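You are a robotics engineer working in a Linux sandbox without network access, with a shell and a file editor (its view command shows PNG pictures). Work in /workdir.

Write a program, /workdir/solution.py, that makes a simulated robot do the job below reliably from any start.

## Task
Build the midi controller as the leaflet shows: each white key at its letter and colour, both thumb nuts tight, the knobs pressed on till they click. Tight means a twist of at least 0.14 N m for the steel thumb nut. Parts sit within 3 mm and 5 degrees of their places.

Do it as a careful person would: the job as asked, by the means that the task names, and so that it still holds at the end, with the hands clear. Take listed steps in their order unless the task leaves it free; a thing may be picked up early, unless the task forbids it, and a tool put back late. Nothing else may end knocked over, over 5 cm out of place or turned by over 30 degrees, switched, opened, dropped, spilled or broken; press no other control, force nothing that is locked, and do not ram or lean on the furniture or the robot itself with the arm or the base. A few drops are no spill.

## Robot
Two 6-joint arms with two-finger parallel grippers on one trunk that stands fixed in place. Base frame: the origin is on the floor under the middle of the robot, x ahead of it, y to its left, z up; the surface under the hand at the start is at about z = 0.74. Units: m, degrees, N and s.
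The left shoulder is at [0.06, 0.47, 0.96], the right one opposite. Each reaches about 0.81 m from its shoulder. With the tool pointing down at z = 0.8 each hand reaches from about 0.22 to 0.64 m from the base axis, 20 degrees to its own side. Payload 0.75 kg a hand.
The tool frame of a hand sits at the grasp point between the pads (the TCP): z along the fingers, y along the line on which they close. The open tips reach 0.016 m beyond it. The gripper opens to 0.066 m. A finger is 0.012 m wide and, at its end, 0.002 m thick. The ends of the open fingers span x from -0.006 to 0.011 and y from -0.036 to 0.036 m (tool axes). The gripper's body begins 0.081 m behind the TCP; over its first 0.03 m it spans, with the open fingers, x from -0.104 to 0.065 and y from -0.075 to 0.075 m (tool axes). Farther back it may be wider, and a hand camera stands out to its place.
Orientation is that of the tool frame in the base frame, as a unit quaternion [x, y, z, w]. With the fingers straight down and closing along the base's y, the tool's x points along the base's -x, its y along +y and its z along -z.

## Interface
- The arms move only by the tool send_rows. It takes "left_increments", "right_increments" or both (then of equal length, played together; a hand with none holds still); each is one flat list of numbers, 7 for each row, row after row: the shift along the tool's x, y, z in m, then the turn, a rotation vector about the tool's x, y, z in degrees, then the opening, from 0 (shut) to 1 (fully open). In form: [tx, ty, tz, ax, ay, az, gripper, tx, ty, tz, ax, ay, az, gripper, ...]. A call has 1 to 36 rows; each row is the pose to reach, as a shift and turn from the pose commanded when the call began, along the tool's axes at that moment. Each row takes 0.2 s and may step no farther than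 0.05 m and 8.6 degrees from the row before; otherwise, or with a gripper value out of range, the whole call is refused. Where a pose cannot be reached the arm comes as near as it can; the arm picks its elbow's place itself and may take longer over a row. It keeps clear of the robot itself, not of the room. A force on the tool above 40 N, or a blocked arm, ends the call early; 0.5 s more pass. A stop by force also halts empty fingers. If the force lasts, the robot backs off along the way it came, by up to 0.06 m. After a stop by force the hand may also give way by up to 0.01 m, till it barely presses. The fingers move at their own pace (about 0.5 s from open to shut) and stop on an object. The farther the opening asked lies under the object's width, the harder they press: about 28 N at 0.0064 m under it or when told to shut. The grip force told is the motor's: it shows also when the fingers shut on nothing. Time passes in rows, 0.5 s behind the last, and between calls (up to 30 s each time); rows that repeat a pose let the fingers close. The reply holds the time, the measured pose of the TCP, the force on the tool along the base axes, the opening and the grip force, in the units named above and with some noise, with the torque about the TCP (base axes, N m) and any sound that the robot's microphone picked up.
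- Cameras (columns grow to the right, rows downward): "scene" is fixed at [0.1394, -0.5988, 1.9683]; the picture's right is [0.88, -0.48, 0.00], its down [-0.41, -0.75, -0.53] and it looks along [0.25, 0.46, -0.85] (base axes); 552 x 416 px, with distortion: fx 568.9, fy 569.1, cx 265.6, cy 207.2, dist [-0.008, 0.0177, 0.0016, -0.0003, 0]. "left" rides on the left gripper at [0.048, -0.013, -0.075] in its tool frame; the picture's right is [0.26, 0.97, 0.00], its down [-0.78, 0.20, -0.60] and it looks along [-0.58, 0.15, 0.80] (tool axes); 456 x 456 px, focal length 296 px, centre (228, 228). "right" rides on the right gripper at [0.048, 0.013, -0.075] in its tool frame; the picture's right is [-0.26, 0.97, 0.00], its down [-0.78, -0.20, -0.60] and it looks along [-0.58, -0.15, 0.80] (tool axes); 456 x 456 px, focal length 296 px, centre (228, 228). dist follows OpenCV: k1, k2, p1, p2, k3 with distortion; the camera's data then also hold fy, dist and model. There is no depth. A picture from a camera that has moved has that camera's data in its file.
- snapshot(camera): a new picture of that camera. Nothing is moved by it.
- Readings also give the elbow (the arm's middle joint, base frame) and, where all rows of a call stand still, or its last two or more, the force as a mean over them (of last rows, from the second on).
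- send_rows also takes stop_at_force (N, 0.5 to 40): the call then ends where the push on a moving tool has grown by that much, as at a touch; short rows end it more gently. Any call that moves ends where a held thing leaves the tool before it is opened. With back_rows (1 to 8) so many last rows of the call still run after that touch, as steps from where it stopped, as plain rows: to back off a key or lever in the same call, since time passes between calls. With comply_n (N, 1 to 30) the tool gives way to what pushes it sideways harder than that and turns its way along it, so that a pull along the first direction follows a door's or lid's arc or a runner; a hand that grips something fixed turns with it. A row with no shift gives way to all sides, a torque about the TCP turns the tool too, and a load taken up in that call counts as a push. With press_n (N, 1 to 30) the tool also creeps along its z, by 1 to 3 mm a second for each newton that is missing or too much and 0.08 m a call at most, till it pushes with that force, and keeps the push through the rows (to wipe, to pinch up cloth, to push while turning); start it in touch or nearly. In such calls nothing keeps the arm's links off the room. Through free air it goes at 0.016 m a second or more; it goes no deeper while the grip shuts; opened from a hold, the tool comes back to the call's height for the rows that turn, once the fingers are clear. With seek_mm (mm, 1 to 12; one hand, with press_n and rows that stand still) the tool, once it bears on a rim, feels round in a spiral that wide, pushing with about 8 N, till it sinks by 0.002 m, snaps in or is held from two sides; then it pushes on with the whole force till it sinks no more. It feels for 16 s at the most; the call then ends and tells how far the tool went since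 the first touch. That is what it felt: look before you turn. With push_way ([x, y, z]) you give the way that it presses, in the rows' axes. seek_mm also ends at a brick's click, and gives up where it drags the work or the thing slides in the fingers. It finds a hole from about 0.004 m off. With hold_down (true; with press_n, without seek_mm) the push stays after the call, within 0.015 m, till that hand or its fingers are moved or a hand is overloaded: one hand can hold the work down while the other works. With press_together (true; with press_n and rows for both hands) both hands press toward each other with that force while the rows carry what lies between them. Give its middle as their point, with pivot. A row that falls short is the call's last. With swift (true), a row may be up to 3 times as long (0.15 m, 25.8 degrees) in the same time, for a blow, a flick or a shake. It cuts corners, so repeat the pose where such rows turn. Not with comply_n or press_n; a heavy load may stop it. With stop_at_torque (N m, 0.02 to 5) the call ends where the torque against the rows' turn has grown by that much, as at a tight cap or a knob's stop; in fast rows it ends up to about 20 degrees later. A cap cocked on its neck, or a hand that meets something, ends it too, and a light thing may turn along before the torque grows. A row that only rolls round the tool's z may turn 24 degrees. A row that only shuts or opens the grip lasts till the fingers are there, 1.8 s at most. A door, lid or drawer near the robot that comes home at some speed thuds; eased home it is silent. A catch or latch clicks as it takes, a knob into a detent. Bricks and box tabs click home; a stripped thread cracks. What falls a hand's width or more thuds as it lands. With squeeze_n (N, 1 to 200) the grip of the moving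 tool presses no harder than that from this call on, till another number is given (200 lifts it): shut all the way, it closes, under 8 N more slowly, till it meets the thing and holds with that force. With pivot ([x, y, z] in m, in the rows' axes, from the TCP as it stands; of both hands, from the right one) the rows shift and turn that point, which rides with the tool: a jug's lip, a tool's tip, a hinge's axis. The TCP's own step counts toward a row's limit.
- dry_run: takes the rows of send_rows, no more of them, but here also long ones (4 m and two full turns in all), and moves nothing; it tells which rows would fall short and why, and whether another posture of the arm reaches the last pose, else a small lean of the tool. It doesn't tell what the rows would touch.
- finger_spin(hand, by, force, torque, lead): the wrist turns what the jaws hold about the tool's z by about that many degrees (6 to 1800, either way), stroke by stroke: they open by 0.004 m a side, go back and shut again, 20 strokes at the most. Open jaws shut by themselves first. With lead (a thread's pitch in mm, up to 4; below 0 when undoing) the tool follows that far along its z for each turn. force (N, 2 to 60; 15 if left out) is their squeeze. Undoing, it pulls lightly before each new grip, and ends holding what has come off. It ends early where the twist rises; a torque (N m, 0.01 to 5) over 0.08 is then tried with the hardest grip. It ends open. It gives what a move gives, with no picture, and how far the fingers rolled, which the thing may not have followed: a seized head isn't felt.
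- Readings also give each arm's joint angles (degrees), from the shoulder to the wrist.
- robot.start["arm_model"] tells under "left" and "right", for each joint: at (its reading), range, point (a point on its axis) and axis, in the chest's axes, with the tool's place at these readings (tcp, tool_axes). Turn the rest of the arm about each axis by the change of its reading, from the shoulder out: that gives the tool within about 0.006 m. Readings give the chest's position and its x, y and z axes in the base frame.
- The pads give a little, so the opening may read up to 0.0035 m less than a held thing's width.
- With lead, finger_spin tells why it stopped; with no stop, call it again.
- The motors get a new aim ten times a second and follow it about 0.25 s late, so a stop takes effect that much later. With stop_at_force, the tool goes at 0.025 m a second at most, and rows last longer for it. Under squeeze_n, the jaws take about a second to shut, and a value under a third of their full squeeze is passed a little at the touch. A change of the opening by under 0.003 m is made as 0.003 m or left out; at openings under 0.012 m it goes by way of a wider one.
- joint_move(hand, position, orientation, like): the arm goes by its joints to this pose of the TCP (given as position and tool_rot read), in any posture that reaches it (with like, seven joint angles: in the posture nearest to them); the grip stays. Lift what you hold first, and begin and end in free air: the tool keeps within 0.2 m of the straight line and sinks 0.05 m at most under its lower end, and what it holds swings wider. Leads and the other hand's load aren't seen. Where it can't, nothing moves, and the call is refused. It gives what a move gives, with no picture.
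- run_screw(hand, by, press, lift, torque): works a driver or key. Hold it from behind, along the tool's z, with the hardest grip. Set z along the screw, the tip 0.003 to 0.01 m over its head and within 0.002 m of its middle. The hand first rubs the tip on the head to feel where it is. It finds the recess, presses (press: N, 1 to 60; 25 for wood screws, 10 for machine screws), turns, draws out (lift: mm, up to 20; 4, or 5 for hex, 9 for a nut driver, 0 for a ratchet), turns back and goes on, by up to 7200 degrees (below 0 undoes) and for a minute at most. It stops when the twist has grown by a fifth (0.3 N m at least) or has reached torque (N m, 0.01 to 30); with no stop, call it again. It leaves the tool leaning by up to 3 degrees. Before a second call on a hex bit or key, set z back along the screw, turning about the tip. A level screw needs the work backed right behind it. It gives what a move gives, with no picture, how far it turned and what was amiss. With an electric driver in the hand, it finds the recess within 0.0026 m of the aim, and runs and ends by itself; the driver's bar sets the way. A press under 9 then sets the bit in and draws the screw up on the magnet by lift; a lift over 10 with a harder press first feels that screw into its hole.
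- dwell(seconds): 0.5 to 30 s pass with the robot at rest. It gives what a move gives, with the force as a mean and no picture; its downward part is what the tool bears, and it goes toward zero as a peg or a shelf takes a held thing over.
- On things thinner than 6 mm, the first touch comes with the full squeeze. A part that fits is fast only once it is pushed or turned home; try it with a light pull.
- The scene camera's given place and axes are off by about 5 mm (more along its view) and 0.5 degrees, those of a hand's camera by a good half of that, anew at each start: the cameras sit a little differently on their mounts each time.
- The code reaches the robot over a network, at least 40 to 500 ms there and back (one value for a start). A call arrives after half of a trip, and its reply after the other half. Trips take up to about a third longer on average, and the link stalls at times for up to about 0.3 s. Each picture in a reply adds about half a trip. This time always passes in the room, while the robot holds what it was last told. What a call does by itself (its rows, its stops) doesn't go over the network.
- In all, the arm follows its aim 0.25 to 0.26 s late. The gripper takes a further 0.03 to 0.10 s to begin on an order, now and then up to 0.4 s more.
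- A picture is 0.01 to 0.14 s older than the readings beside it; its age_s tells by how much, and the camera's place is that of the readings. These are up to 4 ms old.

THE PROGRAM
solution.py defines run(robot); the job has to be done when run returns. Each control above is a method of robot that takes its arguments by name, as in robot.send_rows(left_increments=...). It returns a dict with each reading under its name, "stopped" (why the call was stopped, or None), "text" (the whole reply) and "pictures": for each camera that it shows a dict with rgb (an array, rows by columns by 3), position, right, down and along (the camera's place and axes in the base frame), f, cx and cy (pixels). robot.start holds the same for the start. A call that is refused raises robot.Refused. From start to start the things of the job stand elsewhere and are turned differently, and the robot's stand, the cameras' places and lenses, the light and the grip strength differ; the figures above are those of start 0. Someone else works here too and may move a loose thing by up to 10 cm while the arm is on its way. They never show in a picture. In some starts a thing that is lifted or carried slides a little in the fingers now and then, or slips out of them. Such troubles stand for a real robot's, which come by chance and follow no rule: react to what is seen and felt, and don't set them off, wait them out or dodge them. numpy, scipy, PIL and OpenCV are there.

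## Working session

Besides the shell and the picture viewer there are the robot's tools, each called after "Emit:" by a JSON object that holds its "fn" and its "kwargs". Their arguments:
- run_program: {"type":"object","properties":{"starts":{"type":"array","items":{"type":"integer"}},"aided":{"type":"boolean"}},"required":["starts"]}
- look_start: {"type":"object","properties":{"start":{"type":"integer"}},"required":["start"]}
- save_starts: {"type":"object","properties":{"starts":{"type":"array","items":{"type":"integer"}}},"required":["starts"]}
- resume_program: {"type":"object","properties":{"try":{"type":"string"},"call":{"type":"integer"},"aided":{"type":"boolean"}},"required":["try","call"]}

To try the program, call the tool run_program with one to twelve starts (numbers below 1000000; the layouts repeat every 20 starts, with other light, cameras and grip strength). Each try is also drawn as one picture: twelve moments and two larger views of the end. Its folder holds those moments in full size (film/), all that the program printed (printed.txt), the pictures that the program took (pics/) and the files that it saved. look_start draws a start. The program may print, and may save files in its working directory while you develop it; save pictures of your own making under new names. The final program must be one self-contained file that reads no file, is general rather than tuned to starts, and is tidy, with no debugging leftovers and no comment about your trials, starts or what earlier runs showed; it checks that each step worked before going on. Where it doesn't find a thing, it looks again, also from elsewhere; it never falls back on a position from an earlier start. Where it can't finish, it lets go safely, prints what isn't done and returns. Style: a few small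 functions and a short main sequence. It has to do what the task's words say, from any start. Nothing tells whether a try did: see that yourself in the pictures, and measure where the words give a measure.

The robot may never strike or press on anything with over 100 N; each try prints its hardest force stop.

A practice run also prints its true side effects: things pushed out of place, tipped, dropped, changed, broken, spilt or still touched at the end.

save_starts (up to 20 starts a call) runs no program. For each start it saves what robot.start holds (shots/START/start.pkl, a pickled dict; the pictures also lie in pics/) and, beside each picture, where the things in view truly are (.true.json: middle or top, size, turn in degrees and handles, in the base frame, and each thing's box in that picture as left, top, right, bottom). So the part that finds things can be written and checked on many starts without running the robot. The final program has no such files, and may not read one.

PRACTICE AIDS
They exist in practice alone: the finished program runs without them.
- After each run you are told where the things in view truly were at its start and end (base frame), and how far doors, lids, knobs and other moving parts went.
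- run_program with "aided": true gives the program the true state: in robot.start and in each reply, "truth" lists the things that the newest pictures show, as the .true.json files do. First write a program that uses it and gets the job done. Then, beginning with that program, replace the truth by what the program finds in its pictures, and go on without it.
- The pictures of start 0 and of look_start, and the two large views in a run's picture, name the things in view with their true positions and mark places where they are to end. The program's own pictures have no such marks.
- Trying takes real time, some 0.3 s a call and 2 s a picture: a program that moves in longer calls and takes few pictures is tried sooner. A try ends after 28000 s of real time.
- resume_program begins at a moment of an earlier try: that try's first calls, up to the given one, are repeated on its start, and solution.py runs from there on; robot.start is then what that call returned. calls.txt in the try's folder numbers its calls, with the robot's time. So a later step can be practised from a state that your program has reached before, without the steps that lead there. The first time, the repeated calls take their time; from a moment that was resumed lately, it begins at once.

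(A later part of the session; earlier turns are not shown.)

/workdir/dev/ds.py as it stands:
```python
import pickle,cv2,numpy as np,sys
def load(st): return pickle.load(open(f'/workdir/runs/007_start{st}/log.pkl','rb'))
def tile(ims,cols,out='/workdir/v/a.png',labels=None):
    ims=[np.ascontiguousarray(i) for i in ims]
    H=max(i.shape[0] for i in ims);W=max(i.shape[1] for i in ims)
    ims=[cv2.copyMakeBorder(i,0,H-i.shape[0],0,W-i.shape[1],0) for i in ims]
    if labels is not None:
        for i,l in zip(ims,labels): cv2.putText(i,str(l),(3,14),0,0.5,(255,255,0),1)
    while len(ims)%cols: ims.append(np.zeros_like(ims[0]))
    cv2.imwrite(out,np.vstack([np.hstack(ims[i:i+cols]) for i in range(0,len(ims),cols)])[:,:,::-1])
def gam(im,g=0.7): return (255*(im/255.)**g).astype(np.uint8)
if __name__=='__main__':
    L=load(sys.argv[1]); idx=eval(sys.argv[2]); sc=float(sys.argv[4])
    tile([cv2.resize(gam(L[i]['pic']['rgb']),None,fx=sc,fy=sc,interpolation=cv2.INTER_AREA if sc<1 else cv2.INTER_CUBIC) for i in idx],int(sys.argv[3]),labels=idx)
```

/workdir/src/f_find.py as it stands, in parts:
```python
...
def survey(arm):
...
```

```bash
cd /workdir; cat src/f_find.py dev/lib.py dev/devtools.py dev/mk.sh dev/fake.py; ls dev runs v
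```

```text
# ---------------------------------------------------------------- finding things

# Hues against the mat: log(red / green) and log(blue / green).
HUES = {'mat': (0, 0), 'grey': (0.13, 0.08), 'wood': (0.32, -0.29), 'cheek': (0.38, -0.05), 'felt': (1.3, 0.15),
        'blue': (-0.16, 0.32), 'orange': (0.72, -1.05), 'green': (-0.7, -0.6)}
CELL = 2.0
GRID = np.dstack(np.meshgrid(np.arange(180, 800, CELL), np.arange(-700, 700, CELL), indexing='ij'))


def tint(view):
    """The picture as two hues and a brightness, all against the mat's colour."""
    logs = np.log((cv2.GaussianBlur(view.rgb, (0, 0), 1.0) + 4) / (view.arm.mat_colour + 4))
    return np.dstack([logs[..., 0] - logs[..., 1], logs[..., 2] - logs[..., 1], logs.mean(2)]).astype(np.float32)


def colour_masks(tints):
    nearest = norm(tints[..., None, :2] - np.array(list(HUES.values()), np.float32)).argmin(-1)
    masks = {name: nearest == k for k, name in enumerate(HUES)}
    masks['white'] = masks['grey'] & (tints[..., 2] > 0.2)
    return masks


def floor_plan(views, z):
    """Colour masks of the table from above at height z, each spot from the view that shows it most steeply."""
    points = lifted(GRID.reshape(-1, 2), z)
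    tints, best = np.zeros((len(points), 3), np.float32), np.full(len(points), 0.55)
    for view in views:
        steep = unit(view.camera[:3, 3] - points)[:, 2] * view.shows(points)
        uv = pixel(apply(inv(view.camera), points)).reshape(GRID.shape)
        better = steep > best
        tints[better], best[better] = view.colours(uv, tint(view)).reshape(-1, 3)[better], steep[better]
    seen = (best > 0.55).reshape(GRID.shape[:2])
    return {name: mask & seen for name, mask in colour_masks(tints.reshape(seen.shape + (3,))).items()} | {'seen': seen}


def stencil(length, width, yaw):
    r = int(np.hypot(length, width) / 2 / CELL) + 6
    x, y = np.meshgrid(*[np.arange(-r, r + 1) * CELL] * 2, indexing='ij')
    c, s = np.cos(np.radians(yaw)), np.sin(np.radians(yaw))
    return np.maximum(abs(c * x + s * y) - length / 2, abs(c * y - s * x) - width / 2)


def bars(mask, length, width, count):
    """Level poses of the patches in mask that look most like a bar of that size, best first."""
    best, angle = np.zeros(mask.shape, np.float32), np.zeros(mask.shape)
    for yaw in np.arange(0, 180, np.clip(600 / length, 4, 45)):
        outside = stencil(length, width, yaw)
        core, rim = outside <= 0, (outside > 4) & (outside < 10)
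        score = cv2.filter2D(mask.astype(np.float32), -1, core / core.sum() - 0.9 * rim / rim.sum(), borderType=cv2.BORDER_CONSTANT)
        angle[score > best] = yaw
        best = np.maximum(best, score)
    found = []
    while len(found) < count and best.max() > 0.25:
        i = np.unravel_index(best.argmax(), best.shape)
        found.append(shift(*GRID[i]) @ turn('z', angle[i]))
        local = abs((GRID - GRID[i]) @ found[-1][:2, :2])
        best[(local[..., 0] < 0.6 * length + 4) & (local[..., 1] < 0.6 * width + 6)] = 0
    return found


def spot_case(view, others=()):
    """Finds the case in one picture by a wooden cheek, wherever it stands."""
    best = Fit(None)
    for bar, yaw, side in itertools.product(bars(floor_plan([view], MAT_Z + 32)['cheek'], 165, 26, 3), (0, 180), (-1, 1)):
        T = shift(z=MAT_Z) @ bar @ turn('z', yaw) @ shift(4.5, STUD_Y * side)
        found = fit(view, CASE, slide(view, CASE, T, 30, 9, others), T, (30, 30, 20, 6, 6, 8), others, (14, 8, 5, 3, 2))
        if found.count * found.share > best.count * best.share:
            best = found
    return best if best.share > 0.6 and best.count > 150 else None


# ---------------------------------------------------------------- calibration


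def solve_errors(arm, sightings, case):
    def misses(error):
        base, mount, zero = arm.corrections(error)
        return np.r_[np.hstack([weight @ gap(seen, inv(base @ forward(arm.side, q + zero) @ mount) @ case)
                                for q, seen, weight in sightings]), error / ERROR_SPREAD]
    solved = least_squares(misses, np.zeros(18), loss='soft_l1', f_scale=2, x_scale=ERROR_SPREAD)
    arm.base, arm.mount, arm.zero = arm.corrections(solved.x)
    arm.error = solved.x  # DEV
    return np.sqrt(np.mean(solved.fun ** 2))


def sighting(view, found):
    spread = np.linalg.inv(found.info + 1e-3 * np.eye(6)) + np.diag([0.1, 0.1, 0.1, 0.03, 0.03, 0.03]) ** 2
    return view.q, inv(view.camera) @ found.T, np.linalg.cholesky(np.linalg.inv(spread)).T


def mat_colour(view, case):
    ring = apply(case, lifted([(x, y) for x in range(-110, 111, 10) for y in range(-135, 136, 10) if abs(x + 5) > 95 or abs(y) > 130], 0))
    ring = ring[view.shows(ring, [(CASE, case)])]
    return view.colours(pixel(apply(inv(view.camera), ring))[None])[0] if len(ring) else np.zeros((0, 3))


def first_sight(arm):
    for x, y in ((510, 30), (510, -100), (510, 200), (380, 30), (510, 380), (380, 250)):
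        poses = viewpoints(arm, (x, -y * SIGN[arm.side], MAT_Z), 340, MAT_Z + 150, rolls=(0,))
        if poses:
            arm.travel(min(poses, key=lambda p: p[0])[1], MAT_Z + 150)
            view = arm.look()
            found = spot_case(view)
            if found:
                return view, found
    raise Stuck('the case is not to be seen')


def calibrate(arm, case=None):
    """Looks at the case with the wrist in many postures and solves for the arm's errors. Returns the case's pose."""
    view, found = first_sight(arm)
    if case is None:
        case = shift(*found.T[:2, 3], MAT_Z) @ turn('z', heading(found.T))
    sightings, colours = [sighting(view, found)], []
    solve_errors(arm, sightings, case)
    for k, roll in enumerate((0, 35, 70, 105, 60, 10, -35, -70, -110, -150, -175, -190)):
        poses = viewpoints(arm, case[:3, 3] + (0, 0, 20), (250, 215)[k % 2], MAT_Z + 100, rolls=(-roll * SIGN[arm.side],))
        if not poses:
            continue
        arm.travel(min(poses, key=lambda p: p[0] / 100 + p[1][:2, 2] @ (np.cos(2.4 * k), np.sin(2.4 * k)))[1], MAT_Z + 100)
        view = arm.look()
        found = fit(view, CASE, slide(view, CASE, case, 20 if len(sightings) < 5 else 8, 4), case, (20, 20, 20, 4, 4, 4), (), (12, 6, 3, 2))
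        print(k, arm.q.round(), round(found.share, 2), int(found.count), gap(case, found.T).round(1))  # DEV
        if found.share > 0.65 and found.count > 150:
            sightings.append(sighting(view, found))
            colours.append(mat_colour(view, found.T))
            misfit = solve_errors(arm, sightings, case)
    print('calibrated', len(sightings), round(misfit, 2), arm.error.round(1))  # DEV
    arm.mat_colour, arm.margin = np.median(np.vstack(colours), 0), 6
    return case


class Stuck(Exception):
    """The job cannot go on."""


def park(arm):
    arm.travel(shift(230, -430 * SIGN[arm.side], 930) @ DOWN, MAT_Z + 120)


def survey(arm):
    views = []
    for x, y in ((590, 60), (590, 270), (590, 480), (370, 480), (370, 270), (370, 60)):
        poses = viewpoints(arm, (x, -y * SIGN[arm.side], MAT_Z), 300, MAT_Z + 150, rolls=(0,))
        arm.travel(min(poses, key=lambda p: p[0] + max(0, p[1][0, 3] - 520))[1], MAT_Z + 150)
        views.append(arm.look())
    return views


import glob,pickle,sys,os,time
for _f in sorted(glob.glob('/workdir/src/*.py')):
    if os.path.basename(_f)<os.environ.get('UPTO','z'): exec(compile(open(_f).read(),_f,'exec'))
from ds import load,tile,gam
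np.set_printoptions(suppress=True,precision=2,linewidth=170)
def given(p): return pose(Rotation.from_matrix(np.array([p['right'],p['down'],p['along']]).T).as_matrix(),np.array(p['position'])*1000)
def nominal_mount(side):
    s={'left':-1,'right':1}[side]
    return shift(48.2,12.75*s,-74.6)@turn('z',-90+14.85*s)@turn('x',36.68)@turn('z',180)
def draw(view,items,sc=2,others=(),mask=False):
    im=cv2.resize(gam(view.rgb.astype(np.uint8)),None,fx=sc,fy=sc,interpolation=cv2.INTER_CUBIC)
    if mask:
        m=cv2.resize(view.covered.astype(np.uint8),None,fx=sc,fy=sc); cv2.drawContours(im,cv2.findContours(m,cv2.RETR_LIST,cv2.CHAIN_APPROX_NONE)[0],-1,(255,0,255),1)
    for k,(shape,T) in enumerate(items):
        rows=view.edges(shape,T,others)
        if not len(rows): continue
        uv,n,_=view.project(rows,T)
        for p in (uv+0.5)*sc-0.5: cv2.circle(im,tuple((p*16).round().astype(int)),12,[(0,255,255),(255,255,0),(255,0,255),(0,255,0)][k%4],-1,cv2.LINE_AA,4)
    return im
def bundle(make,P,free,obs,iters=3,prior=3.0,bloom=True,verbose=True,reaches=(4,2)):
    """obs: list of dict(view,T,others,spread[,prior]); refines geometry P[free] with per-view poses eliminated."""
    P=dict(P);P0=dict(P)
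    for it in range(iters):
        S=make(P);Sd=[]
        for k in free:
            Q=dict(P);Q[k]+=1e-3;Sd.append(make(Q))
        n=len(free)+1;H=np.zeros((n,n));g=np.zeros(n);E=[];sh=[]
        for o in obs:
            v=o['view'];sp=o.get('spread',[10,10,10,3,3,3]);f=fit(v,S,o['T'],o.get('prior',o['T']),sp,o.get('others',()),reaches=reaches);o['T']=f.T;o['fit']=f
            if not f.count: continue
            eye=apply(inv(f.T),v.camera[:3,3]);allr=S.outline(eye)
            rows,found,normal,w=f.found
            idx=np.array([np.argmin(norm(allr[:,:6]-r[:6])) for r in rows])
            uv,nn,m=v.project(allr[idx],f.T);e=((found-uv)*normal).sum(1);J=np.einsum('ni,nij->nj',normal,m)
            G=np.zeros((len(e),n))
            for j,sd in enumerate(Sd):
                a=sd.outline(eye)
                if len(a)==len(allr): G[:,j]=((v.project(a[idx],f.T)[0]-uv)*normal).sum(1)/1e-3
            if bloom:
                c=v.colours(np.stack([found+1.5*normal,found-1.5*normal],1)).mean(2);G[:,-1]=(c[:,1]-c[:,0])/(c.sum(1)+20)*2
            A=np.linalg.inv(J.T@(J*w[:,None])+np.diag(1/np.array(sp,float)**2));B=J.T@(G*w[:,None])
            H+=G.T@(G*w[:,None])-B.T@A@B;g+=G.T@(w*e)-B.T@A@(J.T@(w*e)-gap(o.get('prior',f.T),f.T)/np.array(sp,float)**2);E.append(np.sqrt((w*e*e).sum()/w.sum()));sh.append(f.share)
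        H+=np.eye(n)/prior**2;g[:-1]-=np.array([P[k]-P0[k] for k in free])/prior**2
        d=np.linalg.solve(H,g)
        for k,x in zip(free,d): P[k]+=x
    sd=np.sqrt(np.diag(np.linalg.inv(H)))
    if verbose: print('rms',np.mean(E).round(3),'share',np.mean(sh).round(3),'bloom',d[-1].round(2),' '.join(f'{k}={P[k]:.2f}'+(f'({s:.1f})' if s>0.1 else '') for k,s in zip(free,sd)))
    return P
_L={}
def dsview(st,i,margin=4):
    if 'cal' not in _L: _L['cal']=pickle.load(open('/workdir/dev/cal.pkl','rb'))
    if st not in _L: _L[st]=load(st)
    c=_L['cal'][st,i];e=_L[st][i]
    v=View(e['pic']['rgb'],c['cam'],finger_mask(c['mount'],e['read'][e['side']+'_gripper_width']*1000,margin));v.cal=c;v.truth=e['truth'];return v
def plan_view(v,T,xr,yr,res,grid=10):
    """picture of plane z=0 of T; x to the right, y up"""
    X,Y=np.meshgrid(np.arange(xr[0],xr[1],res),np.arange(yr[1],yr[0],-res))
    uv=pixel(apply(inv(v.camera)@T,np.dstack([X,Y,0*X]))).astype(np.float32)
    im=gam(np.clip(cv2.remap(v.rgb,uv,None,cv2.INTER_CUBIC),0,255))
    for x in np.arange(np.ceil(xr[0]/grid)*grid,xr[1],grid):
        u=int((x-xr[0])/res);im[-5:,u]=(0,255,255);cv2.putText(im,'%d'%x,(u-8,im.shape[0]-7),0,0.3,(0,255,255))
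    for y in np.arange(np.ceil(yr[0]/grid)*grid,yr[1],grid):
        u=min(int((yr[1]-y)/res),len(im)-1);im[u,:5]=(0,255,255);cv2.putText(im,'%d'%y,(6,u+3),0,0.3,(0,255,255))
    return im
class _A: pass
def unpack(d):
    v=View(d['rgb'],d['camera'],np.unpackbits(d['covered'])[:456*456].reshape(456,456)>0);v.q=d['q'];v.tool=d['tool'];v.arm=_A();v.arm.mat_colour=d['mat'];v.arm.side=d['side'];v.arm.mount=d['mount'];return v
PAL=dict(mat=(90,120,90),grey=(20,20,20),wood=(200,170,110),cheek=(130,70,40),felt=(230,0,0),blue=(60,110,220),orange=(255,140,0),green=(0,220,0),white=(255,255,255))
def planpic(m):
    im=np.full(m['mat'].shape+(3,),(70,0,70),np.uint8)
    for k,c in PAL.items(): im[m[k]]=c
    return np.ascontiguousarray(im[::-1,::-1])
import pickle,time
np.set_printoptions(suppress=True,precision=2,linewidth=170)
def pack(v): return dict(rgb=v.rgb.astype(np.uint8),camera=v.camera,covered=np.packbits(v.covered),q=v.q,tool=v.tool,side=v.arm.side,mat=v.arm.mat_colour,mount=v.arm.mount)
def save(name,x): pickle.dump(x,open(name+'.pkl','wb'))
#!/bin/bash
# usage: mk.sh main.py  -> solution.py from src/*.py (without the z_ main) plus main
cd /workdir; cat src/[a-y]_*.py dev/devtools.py "$1" > solution.py; python3 -m py_compile solution.py
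# kinematic stand-in for the robot: checks rows and reach, no pictures
from lib import *
S=pickle.load(open('/workdir/shots/0/start.pkl','rb'))
class Fake:
    start=S
if __name__=='__main__':
  for side in SIGN:
    a=Arm(Fake,side)
    for c in((575,40),(475,-110),(575,-10),(475,40)):
        print(side,c,[ (len([1 for s,T in viewpoints(a,np.r_[c,769],(250,215)[k%2],MAT_Z+100,rolls=(-roll*SIGN[side],)) ])) for k,roll in enumerate((0, 35, 70, 105, 60, 10, -35, -70, -110, -150, -175, -190))])
    for x,y,d in [] and ((510,30,340),(510,-100,340),(590,60,300),(590,270,300),(590,480,300),(370,480,300),(370,270,300),(370,60,300)):
        p=viewpoints(a,(x,-y*SIGN[side],MAT_Z),d,MAT_Z+150,rolls=(0,));s,T=min(p,key=lambda p:p[0]+max(0,p[1][0,3]-520));print(x,y,round(s),T[:3,3],a.joints(T))
    print([round(a.joints(shift(450,-100*SIGN[side],950)@turn('z',-r*SIGN[side])@DOWN)[5]) for r in(0, 35, 70, 105, 60, 10, -35, -70, -110, -150, -175, -190)])
dev:
a1.py
a2.py
a3.py
a4.py
a5.py
a6.py
b1.pkl
b1.py
b2.py
b3.py
b4.py
b5.py
b6.py
b7.py
b8.py
b9.py
base.py
cal.pkl
casem.py
devtools.py
ds.py
e1.py
e2.py
e3.py
e4.py
e5.py
e6.py
fake.py
jm.py
kin.py
lib.py
m1.py
mk.sh
mont.py
plot.py
truth.pkl

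runs:
002_start0
003_start2
004_start2
005_start0
005_start2
005_start33
005_start7
006_start2
007_start13
007_start15
007_start9
008_start0
008_start2
008_start8

v:
a.png
b.png
c.png
left0.png
sc0.png
sc12.png
sc18.png
sc6.png
scene0.png
```

View /workdir/start0/pics/000_scene.png

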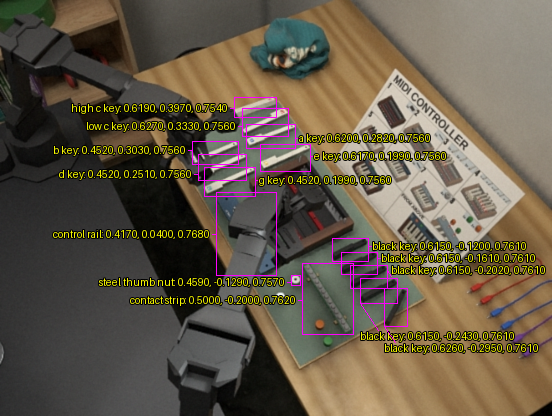

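```bash
cd /workdir; cat dev/m1.py dev/b5.py dev/ds.py; ls runs/008_start0 runs/008_start0/pics | head -70; python3 -c "
import json,glob
for st in (0,2,8,13,14,15,18,7):
    f=sorted(glob.glob(f'shots/{st}/pics/*scene*.true.json'))[0]
    d=json.load(open(f))
    print(st)
    for t in d['things']: print('  ',t['name'],[round(x*1000) for x in t['centre']],[round(x*1000,1) for x in t['size']],t.get('yaw'),t.get('tilt'))
" | head -150
```

```text
def run(robot):
    arms=[Arm(robot,s) for s in('left','right')];L,R=arms
    park(R);case=None;V=[]
    for a in arms:
        case=calibrate(a,case);V+=survey(a);park(a)
    G=[]
    if robot.start['left_position'][0]==0.3344:
        R.grip=20
        L.travel(shift(330,170,1000)@turn('x',-45)@turn('z',90)@DOWN,MAT_Z+150)
        for yaw in (0,90,180,-45):
            T=shift(350,-60,900)@turn('z',yaw)@DOWN
            if R.reaches(T): R.travel(T);v=L.look();G.append((pack(v),R.tool()))
    save('survey',dict(case=case,views=[pack(v) for v in V],G=G,err=[a.error for a in arms]))
    print('clock',L.reply['clock'],R.reply['clock'],case[:3,3],heading(case))
from lib import *
TR=pickle.load(open('/workdir/dev/truth.pkl','rb'))
def tpose(t): return shift(t['centre'][0]*1000,t['centre'][1]*1000,t['foot_top_z'][0]*1000)@turn('z',t['yaw']+90)
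def best(st,t,n=1,top=15):
    sc=[]
    for i in range(98):
        v=dsview(st,i);T=tpose(t);s=np.array(t['size'])*1000
        if 'strip' in t['name'] or 'rail' in t['name']: s=s[[1,0,2]][[1,0,2]]
        P=apply(T,[(x*s[1]/2,y*s[0]/2,top) for x in np.linspace(-1,1,7) for y in np.linspace(-1,1,7)])
        d=v.camera[:3,3]-P.mean(0);sc.append((v.shows(P).mean()**3*(d[2]/norm(d))/norm(d),i))
    return [i for s,i in sorted(sc)[::-1][:n]]
if __name__=='__main__':
    out=[];lab=[]
    for t in TR[13].values():
        if 'key' in t['name'] and ('black' not in t['name']):
            i=best(13,t)[0];out.append(plan_view(dsview(13,i),tpose(t)@shift(z=15),(-80,80),(-20,20),0.2));lab.append(f"{t['name']} {i}")
    tile(out,2,labels=lab)
import pickle,cv2,numpy as np,sys
def load(st): return pickle.load(open(f'/workdir/runs/007_start{st}/log.pkl','rb'))
def tile(ims,cols,out='/workdir/v/a.png',labels=None):
    ims=[np.ascontiguousarray(i) for i in ims]
    H=max(i.shape[0] for i in ims);W=max(i.shape[1] for i in ims)
    ims=[cv2.copyMakeBorder(i,0,H-i.shape[0],0,W-i.shape[1],0) for i in ims]
    if labels is not None:
        for i,l in zip(ims,labels): cv2.putText(i,str(l),(3,14),0,0.5,(255,255,0),1)
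    while len(ims)%cols: ims.append(np.zeros_like(ims[0]))
    cv2.imwrite(out,np.vstack([np.hstack(ims[i:i+cols]) for i in range(0,len(ims),cols)])[:,:,::-1])
def gam(im,g=0.7): return (255*(im/255.)**g).astype(np.uint8)
if __name__=='__main__':
    L=load(sys.argv[1]); idx=eval(sys.argv[2]); sc=float(sys.argv[4])
    tile([cv2.resize(gam(L[i]['pic']['rgb']),None,fx=sc,fy=sc,interpolation=cv2.INTER_AREA if sc<1 else cv2.INTER_CUBIC) for i in idx],int(sys.argv[3]),labels=idx)
runs/008_start0:
calls.txt
film
film.png
pics
printed.txt
solution.py
survey.pkl

runs/008_start0/pics:
000_left.json
000_left.png
000_right.json
000_right.png
000_scene.json
000_scene.png
010_left.json
010_left.png
012_left.json
012_left.png
015_left.json
015_left.png
018_left.json
018_left.png
020_left.json
020_left.png
023_left.json
023_left.png
027_left.json
027_left.png
029_left.json
029_left.png
032_left.json
032_left.png
034_left.json
034_left.png
037_left.json
037_left.png
039_left.json
039_left.png
042_left.json
042_left.png
046_left.json
046_left.png
049_left.json
049_left.png
051_left.json
051_left.png
054_left.json
054_left.png
056_left.json
056_left.png
059_left.json
059_left.png
066_right.json
066_right.png
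068_right.json
068_right.png
071_right.json
071_right.png
073_right.json
073_right.png
076_right.json
076_right.png
078_right.json
078_right.png
081_right.json
081_right.png
083_right.json
083_right.png
0
   contact strip [500, -200, 762] [188.0, 20.0, 9.0] -90.0 0
   low c key [627, 333, 756] [22.0, 140.0, 15.0] 92.0 0
   black key [615, -120, 761] [12.0, 94.0, 25.0] -90.0 0
   d key [452, 251, 756] [22.0, 140.0, 15.0] -90.0 0
   black key [615, -161, 761] [12.0, 94.0, 25.0] -90.0 0
   e key [617, 199, 756] [22.0, 140.0, 15.0] -90.0 0
   f key [404, 462, 747] [22.0, 140.0, 15.0] 149.0 0
   black key [615, -202, 761] [12.0, 94.0, 25.0] -90.0 0
   g key [452, 199, 756] [22.0, 140.0, 15.0] -90.0 0
   black key [615, -243, 761] [12.0, 94.0, 25.0] -90.0 0
   a key [620, 282, 756] [22.0, 140.0, 15.0] -93.0 0
   black key [626, -295, 761] [12.0, 94.0, 25.0] -60.0 0
   b key [452, 303, 756] [22.0, 140.0, 15.0] -90.0 0
   high c key [619, 397, 754] [22.0, 140.0, 15.0] 82.0 21
   control rail [417, 40, 768] [236.0, 46.0, 23.0] -90.0 0
   steel thumb nut [459, -129, 757] [21.0, 21.0, 16.0] -44.0 0
2
   contact strip [400, -350, 762] [188.0, 20.0, 9.0] -90.0 0
   low c key [517, 153, 756] [22.0, 140.0, 15.0] -90.0 0
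   black key [546, -271, 761] [12.0, 94.0, 25.0] -75.0 0
   d key [352, 101, 756] [22.0, 140.0, 15.0] -90.0 0
   black key [515, -311, 761] [12.0, 94.0, 25.0] -90.0 0
   e key [517, 49, 756] [22.0, 140.0, 15.0] -90.0 0
   f key [288, 254, 755] [22.0, 140.0, 15.0] -175.0 6
   black key [515, -352, 761] [12.0, 94.0, 25.0] -90.0 0
   g key [352, 49, 756] [22.0, 140.0, 15.0] -90.0 0
   black key [515, -393, 761] [12.0, 94.0, 25.0] -90.0 0
   a key [517, 101, 756] [22.0, 140.0, 15.0] -90.0 0
   black key [529, -484, 758] [12.0, 94.0, 25.0] -177.0 7
   b key [352, 153, 756] [22.0, 140.0, 15.0] -90.0 0
   high c key [484, 274, 754] [22.0, 140.0, 15.0] 9.0 5
   control rail [317, -110, 768] [236.0, 46.0, 23.0] -90.0 0
   steel thumb nut [250, -251, 750] [21.0, 21.0, 16.0] -94.0 90
8
   contact strip [450, -300, 762] [188.0, 20.0, 9.0] -90.0 0
   low c key [567, 203, 756] [22.0, 140.0, 15.0] -90.0 0
   black key [565, -220, 761] [12.0, 94.0, 25.0] -90.0 0
   d key [402, 151, 756] [22.0, 140.0, 15.0] -90.0 0
   black key [565, -261, 761] [12.0, 94.0, 25.0] -90.0 0
   e key [567, 99, 756] [22.0, 140.0, 15.0] -90.0 0
   f key [421, 310, 754] [22.0, 140.0, 15.0] 138.0 7
   black key [565, -302, 761] [12.0, 94.0, 25.0] -90.0 0
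   g key [402, 99, 756] [22.0, 140.0, 15.0] -90.0 0
   black key [565, -343, 761] [12.0, 94.0, 25.0] -90.0 0
   a key [567, 151, 756] [22.0, 140.0, 15.0] -90.0 0
   black key [636, -486, 752] [12.0, 94.0, 25.0] -73.0 0
   b key [402, 203, 756] [22.0, 140.0, 15.0] -90.0 0
   high c key [567, 255, 756] [22.0, 140.0, 15.0] -90.0 0
   control rail [310, -44, 759] [236.0, 46.0, 23.0] 89.0 20
   steel thumb nut [294, -243, 750] [21.0, 21.0, 16.0] 94.0 90
13
   contact strip [450, -300, 762] [188.0, 20.0, 9.0] -90.0 0
   low c key [567, 203, 756] [22.0, 140.0, 15.0] -90.0 0
   black key [565, -220, 761] [12.0, 94.0, 25.0] -90.0 0
   d key [402, 151, 756] [22.0, 140.0, 15.0] -90.0 0
   black key [565, -261, 761] [12.0, 94.0, 25.0] -90.0 0
   e key [567, 99, 756] [22.0, 140.0, 15.0] -90.0 0
   f key [366, 359, 747] [22.0, 140.0, 15.0] 112.0 0
   black key [565, -302, 761] [12.0, 94.0, 25.0] -90.0 0
   g key [359, 111, 756] [22.0, 140.0, 15.0] 85.0 0
   black key [565, -343, 761] [12.0, 94.0, 25.0] -90.0 0
   a key [567, 151, 756] [22.0, 140.0, 15.0] -90.0 0
   black key [645, -474, 752] [12.0, 94.0, 25.0] -136.0 0
   b key [402, 203, 756] [22.0, 140.0, 15.0] -90.0 0
   high c key [559, 364, 747] [22.0, 140.0, 15.0] -127.0 0
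   control rail [367, -60, 768] [236.0, 46.0, 23.0] -90.0 0
   steel thumb nut [394, -233, 757] [21.0, 21.0, 16.0] -78.0 0
14
   contact strip [450, -200, 762] [188.0, 20.0, 9.0] -90.0 0
   low c key [567, 303, 756] [22.0, 140.0, 15.0] -90.0 0
   black key [565, -120, 761] [12.0, 94.0, 25.0] -90.0 0
   d key [402, 251, 756] [22.0, 140.0, 15.0] -90.0 0
   black key [565, -161, 761] [12.0, 94.0, 25.0] -90.0 0
   e key [567, 199, 756] [22.0, 140.0, 15.0] -90.0 0
   f key [494, 496, 747] [22.0, 140.0, 15.0] -96.0 0
   black key [623, -211, 761] [12.0, 94.0, 25.0] -92.0 0
   g key [402, 199, 756] [22.0, 140.0, 15.0] -90.0 0
   black key [565, -243, 761] [12.0, 94.0, 25.0] -90.0 0
   a key [567, 251, 756] [22.0, 140.0, 15.0] -90.0 0
   black key [609, -374, 752] [12.0, 94.0, 25.0] -157.0 0
   b key [402, 303, 756] [22.0, 140.0, 15.0] -90.0 0
   high c key [594, 381, 756] [22.0, 140.0, 15.0] 122.0 0
   control rail [367, 40, 768] [236.0, 46.0, 23.0] -90.0 0
   steel thumb nut [348, -119, 757] [21.0, 21.0, 16.0] 92.0 0
15
   contact strip [400, -300, 762] [188.0, 20.0, 9.0] -90.0 0
   low c key [517, 203, 756] [22.0, 140.0, 15.0] -90.0 0
   black key [515, -220, 761] [12.0, 94.0, 25.0] -90.0 0
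   d key [352, 151, 756] [22.0, 140.0, 15.0] -90.0 0
   black key [515, -261, 761] [12.0, 94.0, 25.0] -90.0 0
   e key [517, 99, 756] [22.0, 140.0, 15.0] -90.0 0
   f key [367, 276, 756] [22.0, 140.0, 15.0] -117.0 0
   black key [515, -302, 761] [12.0, 94.0, 25.0] -90.0 0
   g key [352, 99, 756] [22.0, 140.0, 15.0] -90.0 0
   black key [515, -343, 761] [12.0, 94.0, 25.0] -90.0 0
   a key [517, 151, 756] [22.0, 140.0, 15.0] -90.0 0
   black key [497, -500, 752] [12.0, 94.0, 25.0] 4.0 0
   b key [352, 203, 756] [22.0, 140.0, 15.0] -90.0 0
   high c key [517, 255, 756] [22.0, 140.0, 15.0] -90.0 0
   control rail [317, -60, 768] [236.0, 46.0, 23.0] -90.0 0
   steel thumb nut [359, -223, 757] [21.0, 21.0, 16.0] 41.0 0
18
   contact strip [450, -300, 762] [188.0, 20.0, 9.0] -90.0 0
   low c key [615, 204, 756] [22.0, 140.0, 15.0] -99.0 0
   black key [538, -210, 761] [12.0, 94.0, 25.0] -79.0 0
   d key [402, 151, 756] [22.0, 140.0, 15.0] -90.0 0
   black key [565, -261, 761] [12.0, 94.0, 25.0] -90.0 0
   e key [567, 99, 756] [22.0, 140.0, 15.0] -90.0 0
   f key [401, 356, 747] [22.0, 140.0, 15.0] -110.0 0
   black key [565, -302, 761] [12.0, 94.0, 25.0] -90.0 0
   g key [402, 99, 756] [22.0, 140.0, 15.0] -90.0 0
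   black key [565, -343, 761] [12.0, 94.0, 25.0] -90.0 0
   a key [567, 151, 756] [22.0, 140.0, 15.0] -90.0 0
   black key [563, -431, 746] [12.0, 94.0, 25.0] 91.0 90
   b key [402, 203, 756] [22.0, 140.0, 15.0] -90.0 0
   high c key [563, 332, 753] [22.0, 140.0, 15.0] 163.0 5
   control rail [367, -60, 768] [236.0, 46.0, 23.0] -90.0 0
   steel thumb nut [375, -223, 757] [21.0, 21.0, 16.0] -90.0 0
7
   contact strip [450, -300, 762] [188.0, 20.0, 9.0] -90.0 0
   low c key [567, 203, 756] [22.0, 140.0, 15.0] -90.0 0
   black key [611, -225, 761] [12.0, 94.0, 25.0] -82.0 0
   d key [402, 151, 756] [22.0, 140.0, 15.0] -90.0 0
   black key [565, -261, 761] [12.0, 94.0, 25.0] -90.0 0
   e key [567, 99, 756] [22.0, 140.0, 15.0] -90.0 0
   f key [392, 308, 753] [22.0, 140.0, 15.0] -118.0 5
   black key [565, -302, 761] [12.0, 94.0, 25.0] -90.0 0
   g key [402, 99, 756] [22.0, 140.0, 15.0] -90.0 0
   black key [565, -343, 761] [12.0, 94.0, 25.0] -90.0 0
   a key [567, 151, 756] [22.0, 140.0, 15.0] -90.0 0
   black key [605, -478, 752] [12.0, 94.0, 25.0] 71.0 0
   b key [402, 203, 756] [22.0, 140.0, 15.0] -90.0 0
   high c key [603, 307, 755] [22.0, 140.0, 15.0] 35.0 6
   control rail [319, -59, 760] [236.0, 46.0, 23.0] -91.0 0
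   steel thumb nut [375, -223, 757] [21.0, 21.0, 16.0] -90.0 0
```

```bash
cd /workdir/dev; python3 ds.py 13 "[3,50,80,86,88,94]" 3 1.0; python3 -c "
import pickle
from lib import *
d=pickle.load(open('/workdir/runs/008_start0/survey.pkl','rb'))
tile([gam(v['rgb']) for v in d['views']],4,out='/workdir/v/b.png',labels=range(12))
"
```

```text
(no output)
```

View /workdir/v/a.png

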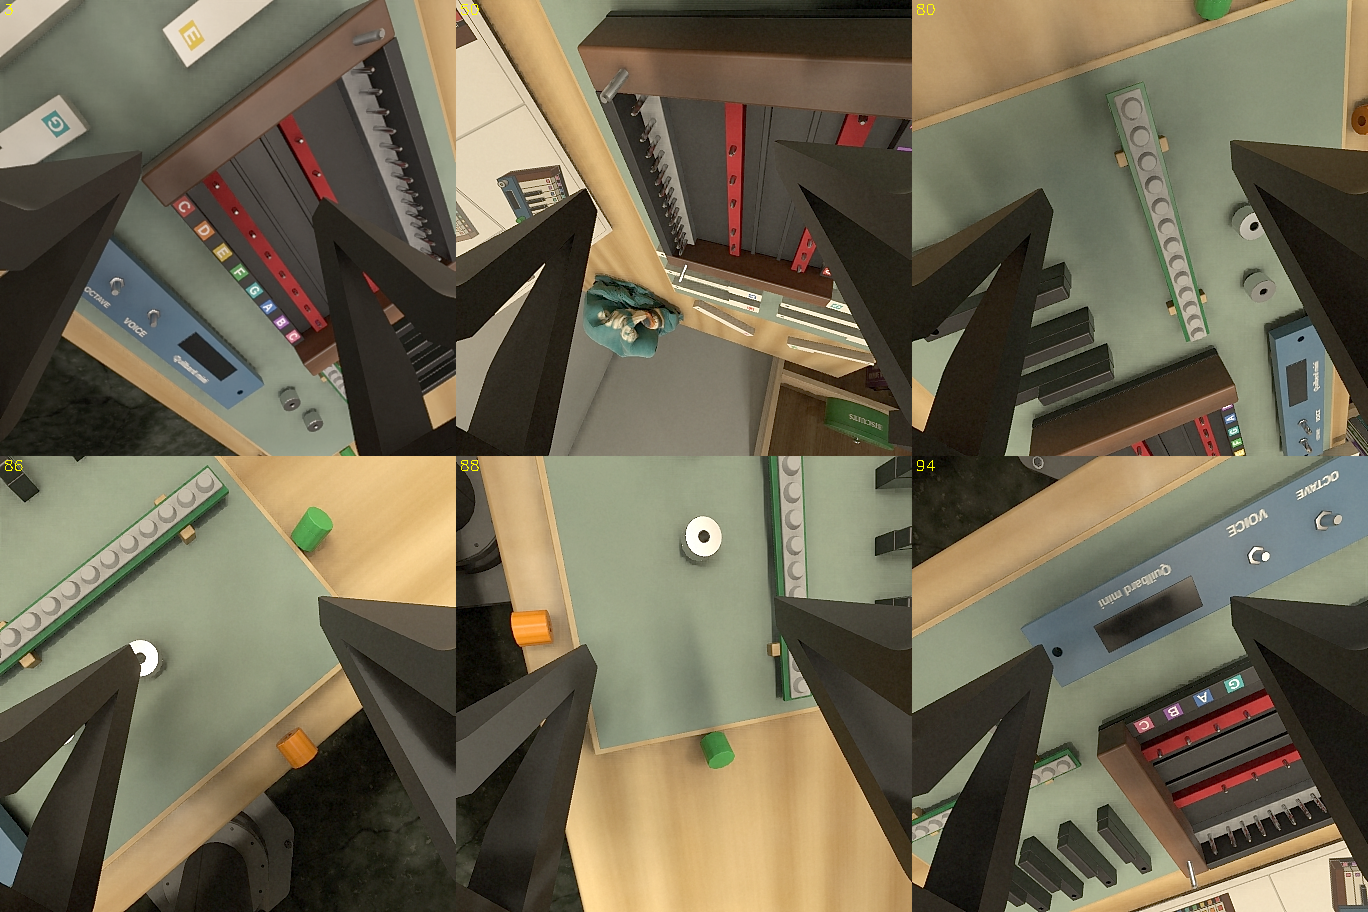

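View /workdir/v/b.png

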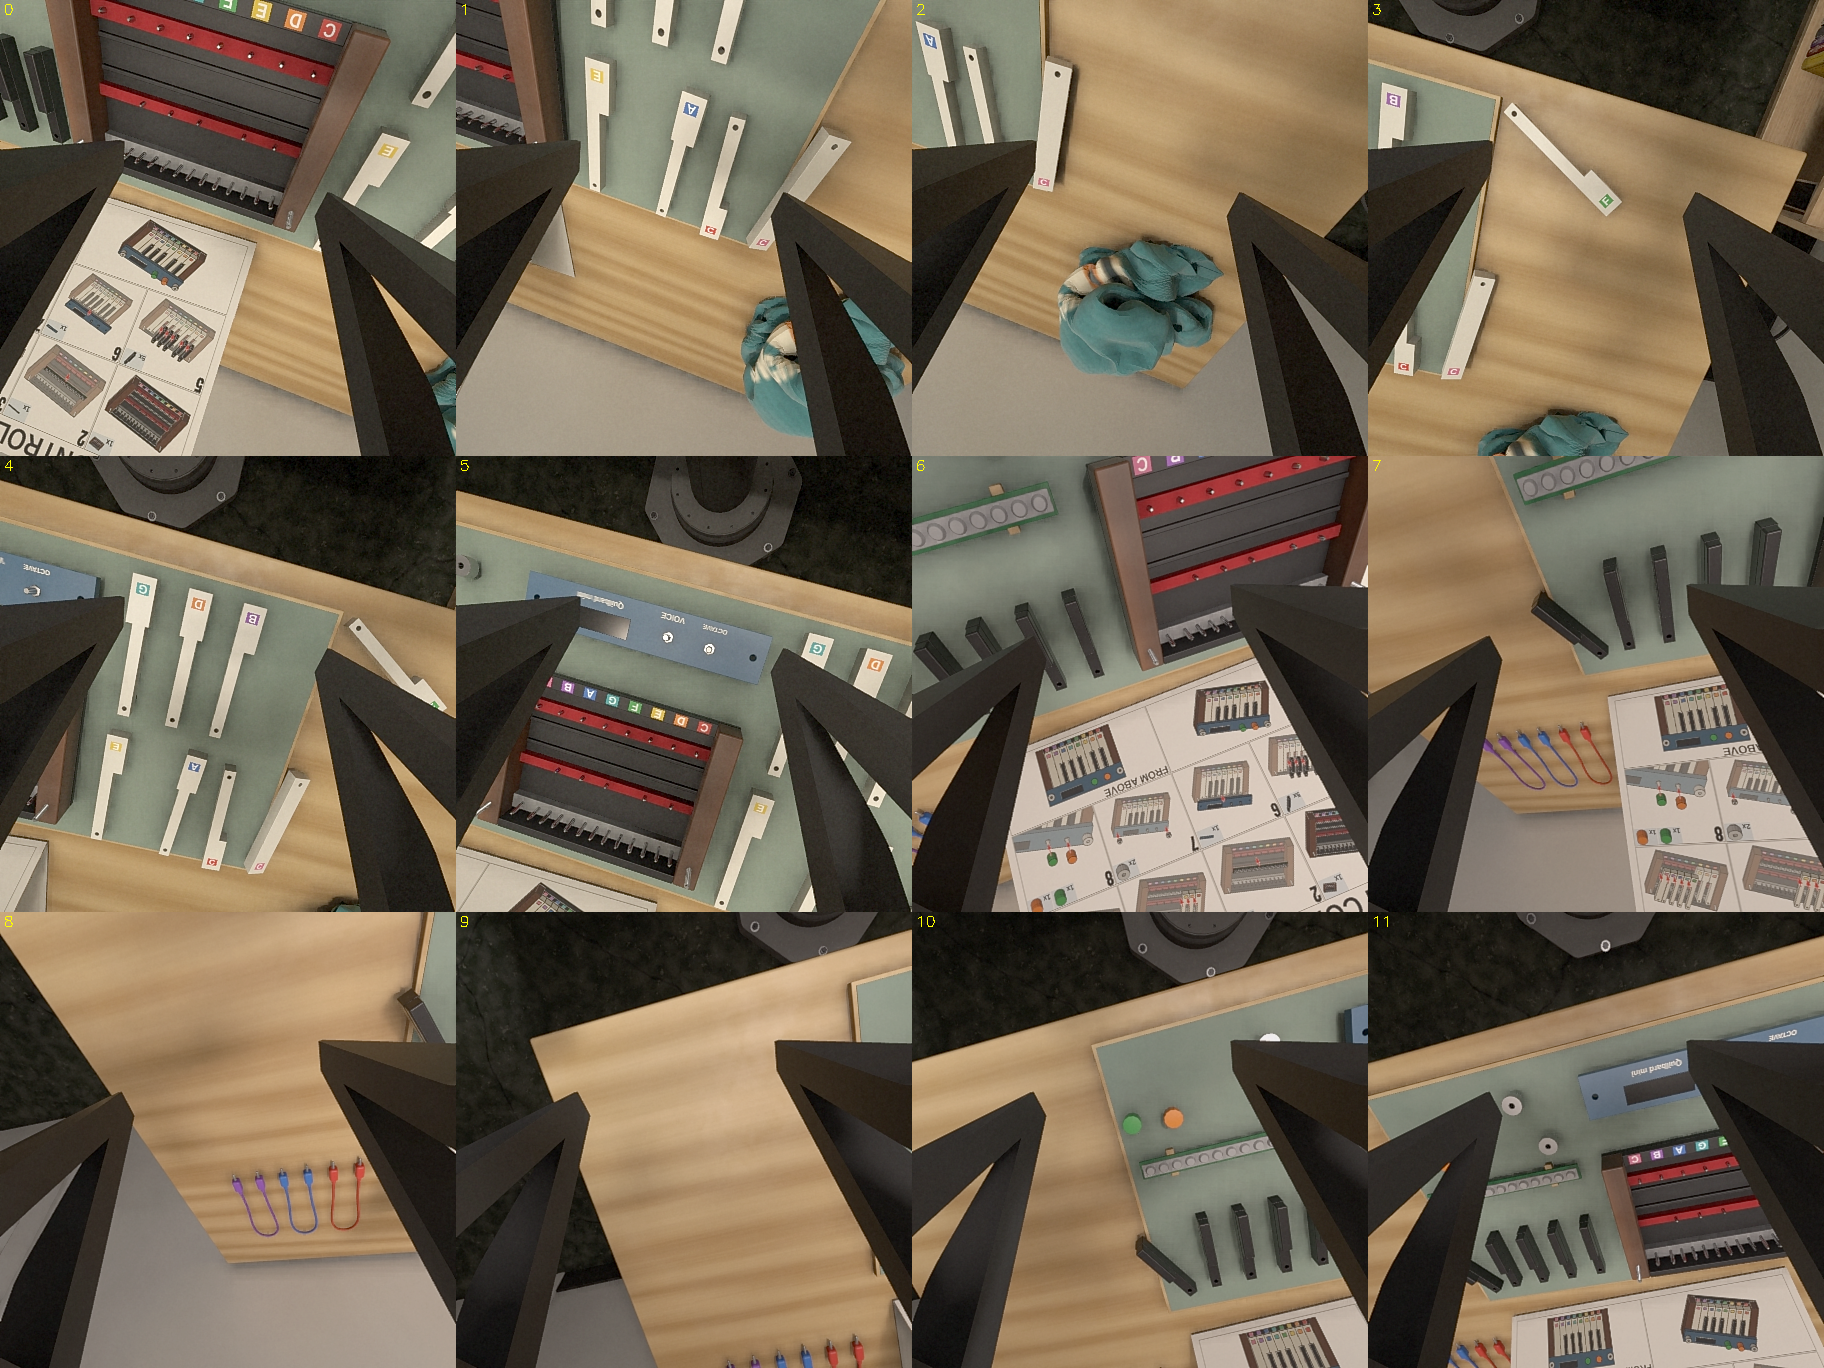

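```bash
cd /workdir/dev; cat > c1.py <<'E'
from lib import *
import json
out=[];lab=[]
for st in (2,8):
    d=pickle.load(open(f'/workdir/runs/008_start{st}/survey.pkl','rb'))
    for i in (9,10,11,6):
        out.append(gam(d['views'][i]['rgb']));lab.append(f'{st} {i}')
tile(out,4,labels=lab)
E
python3 c1.py; python3 ds.py 15 "[84,85,86,87,88,89,90,91]" 4 1.0; cp ../v/a.png ../v/b.png; python3 c1.py
```

```text
(no output)
```

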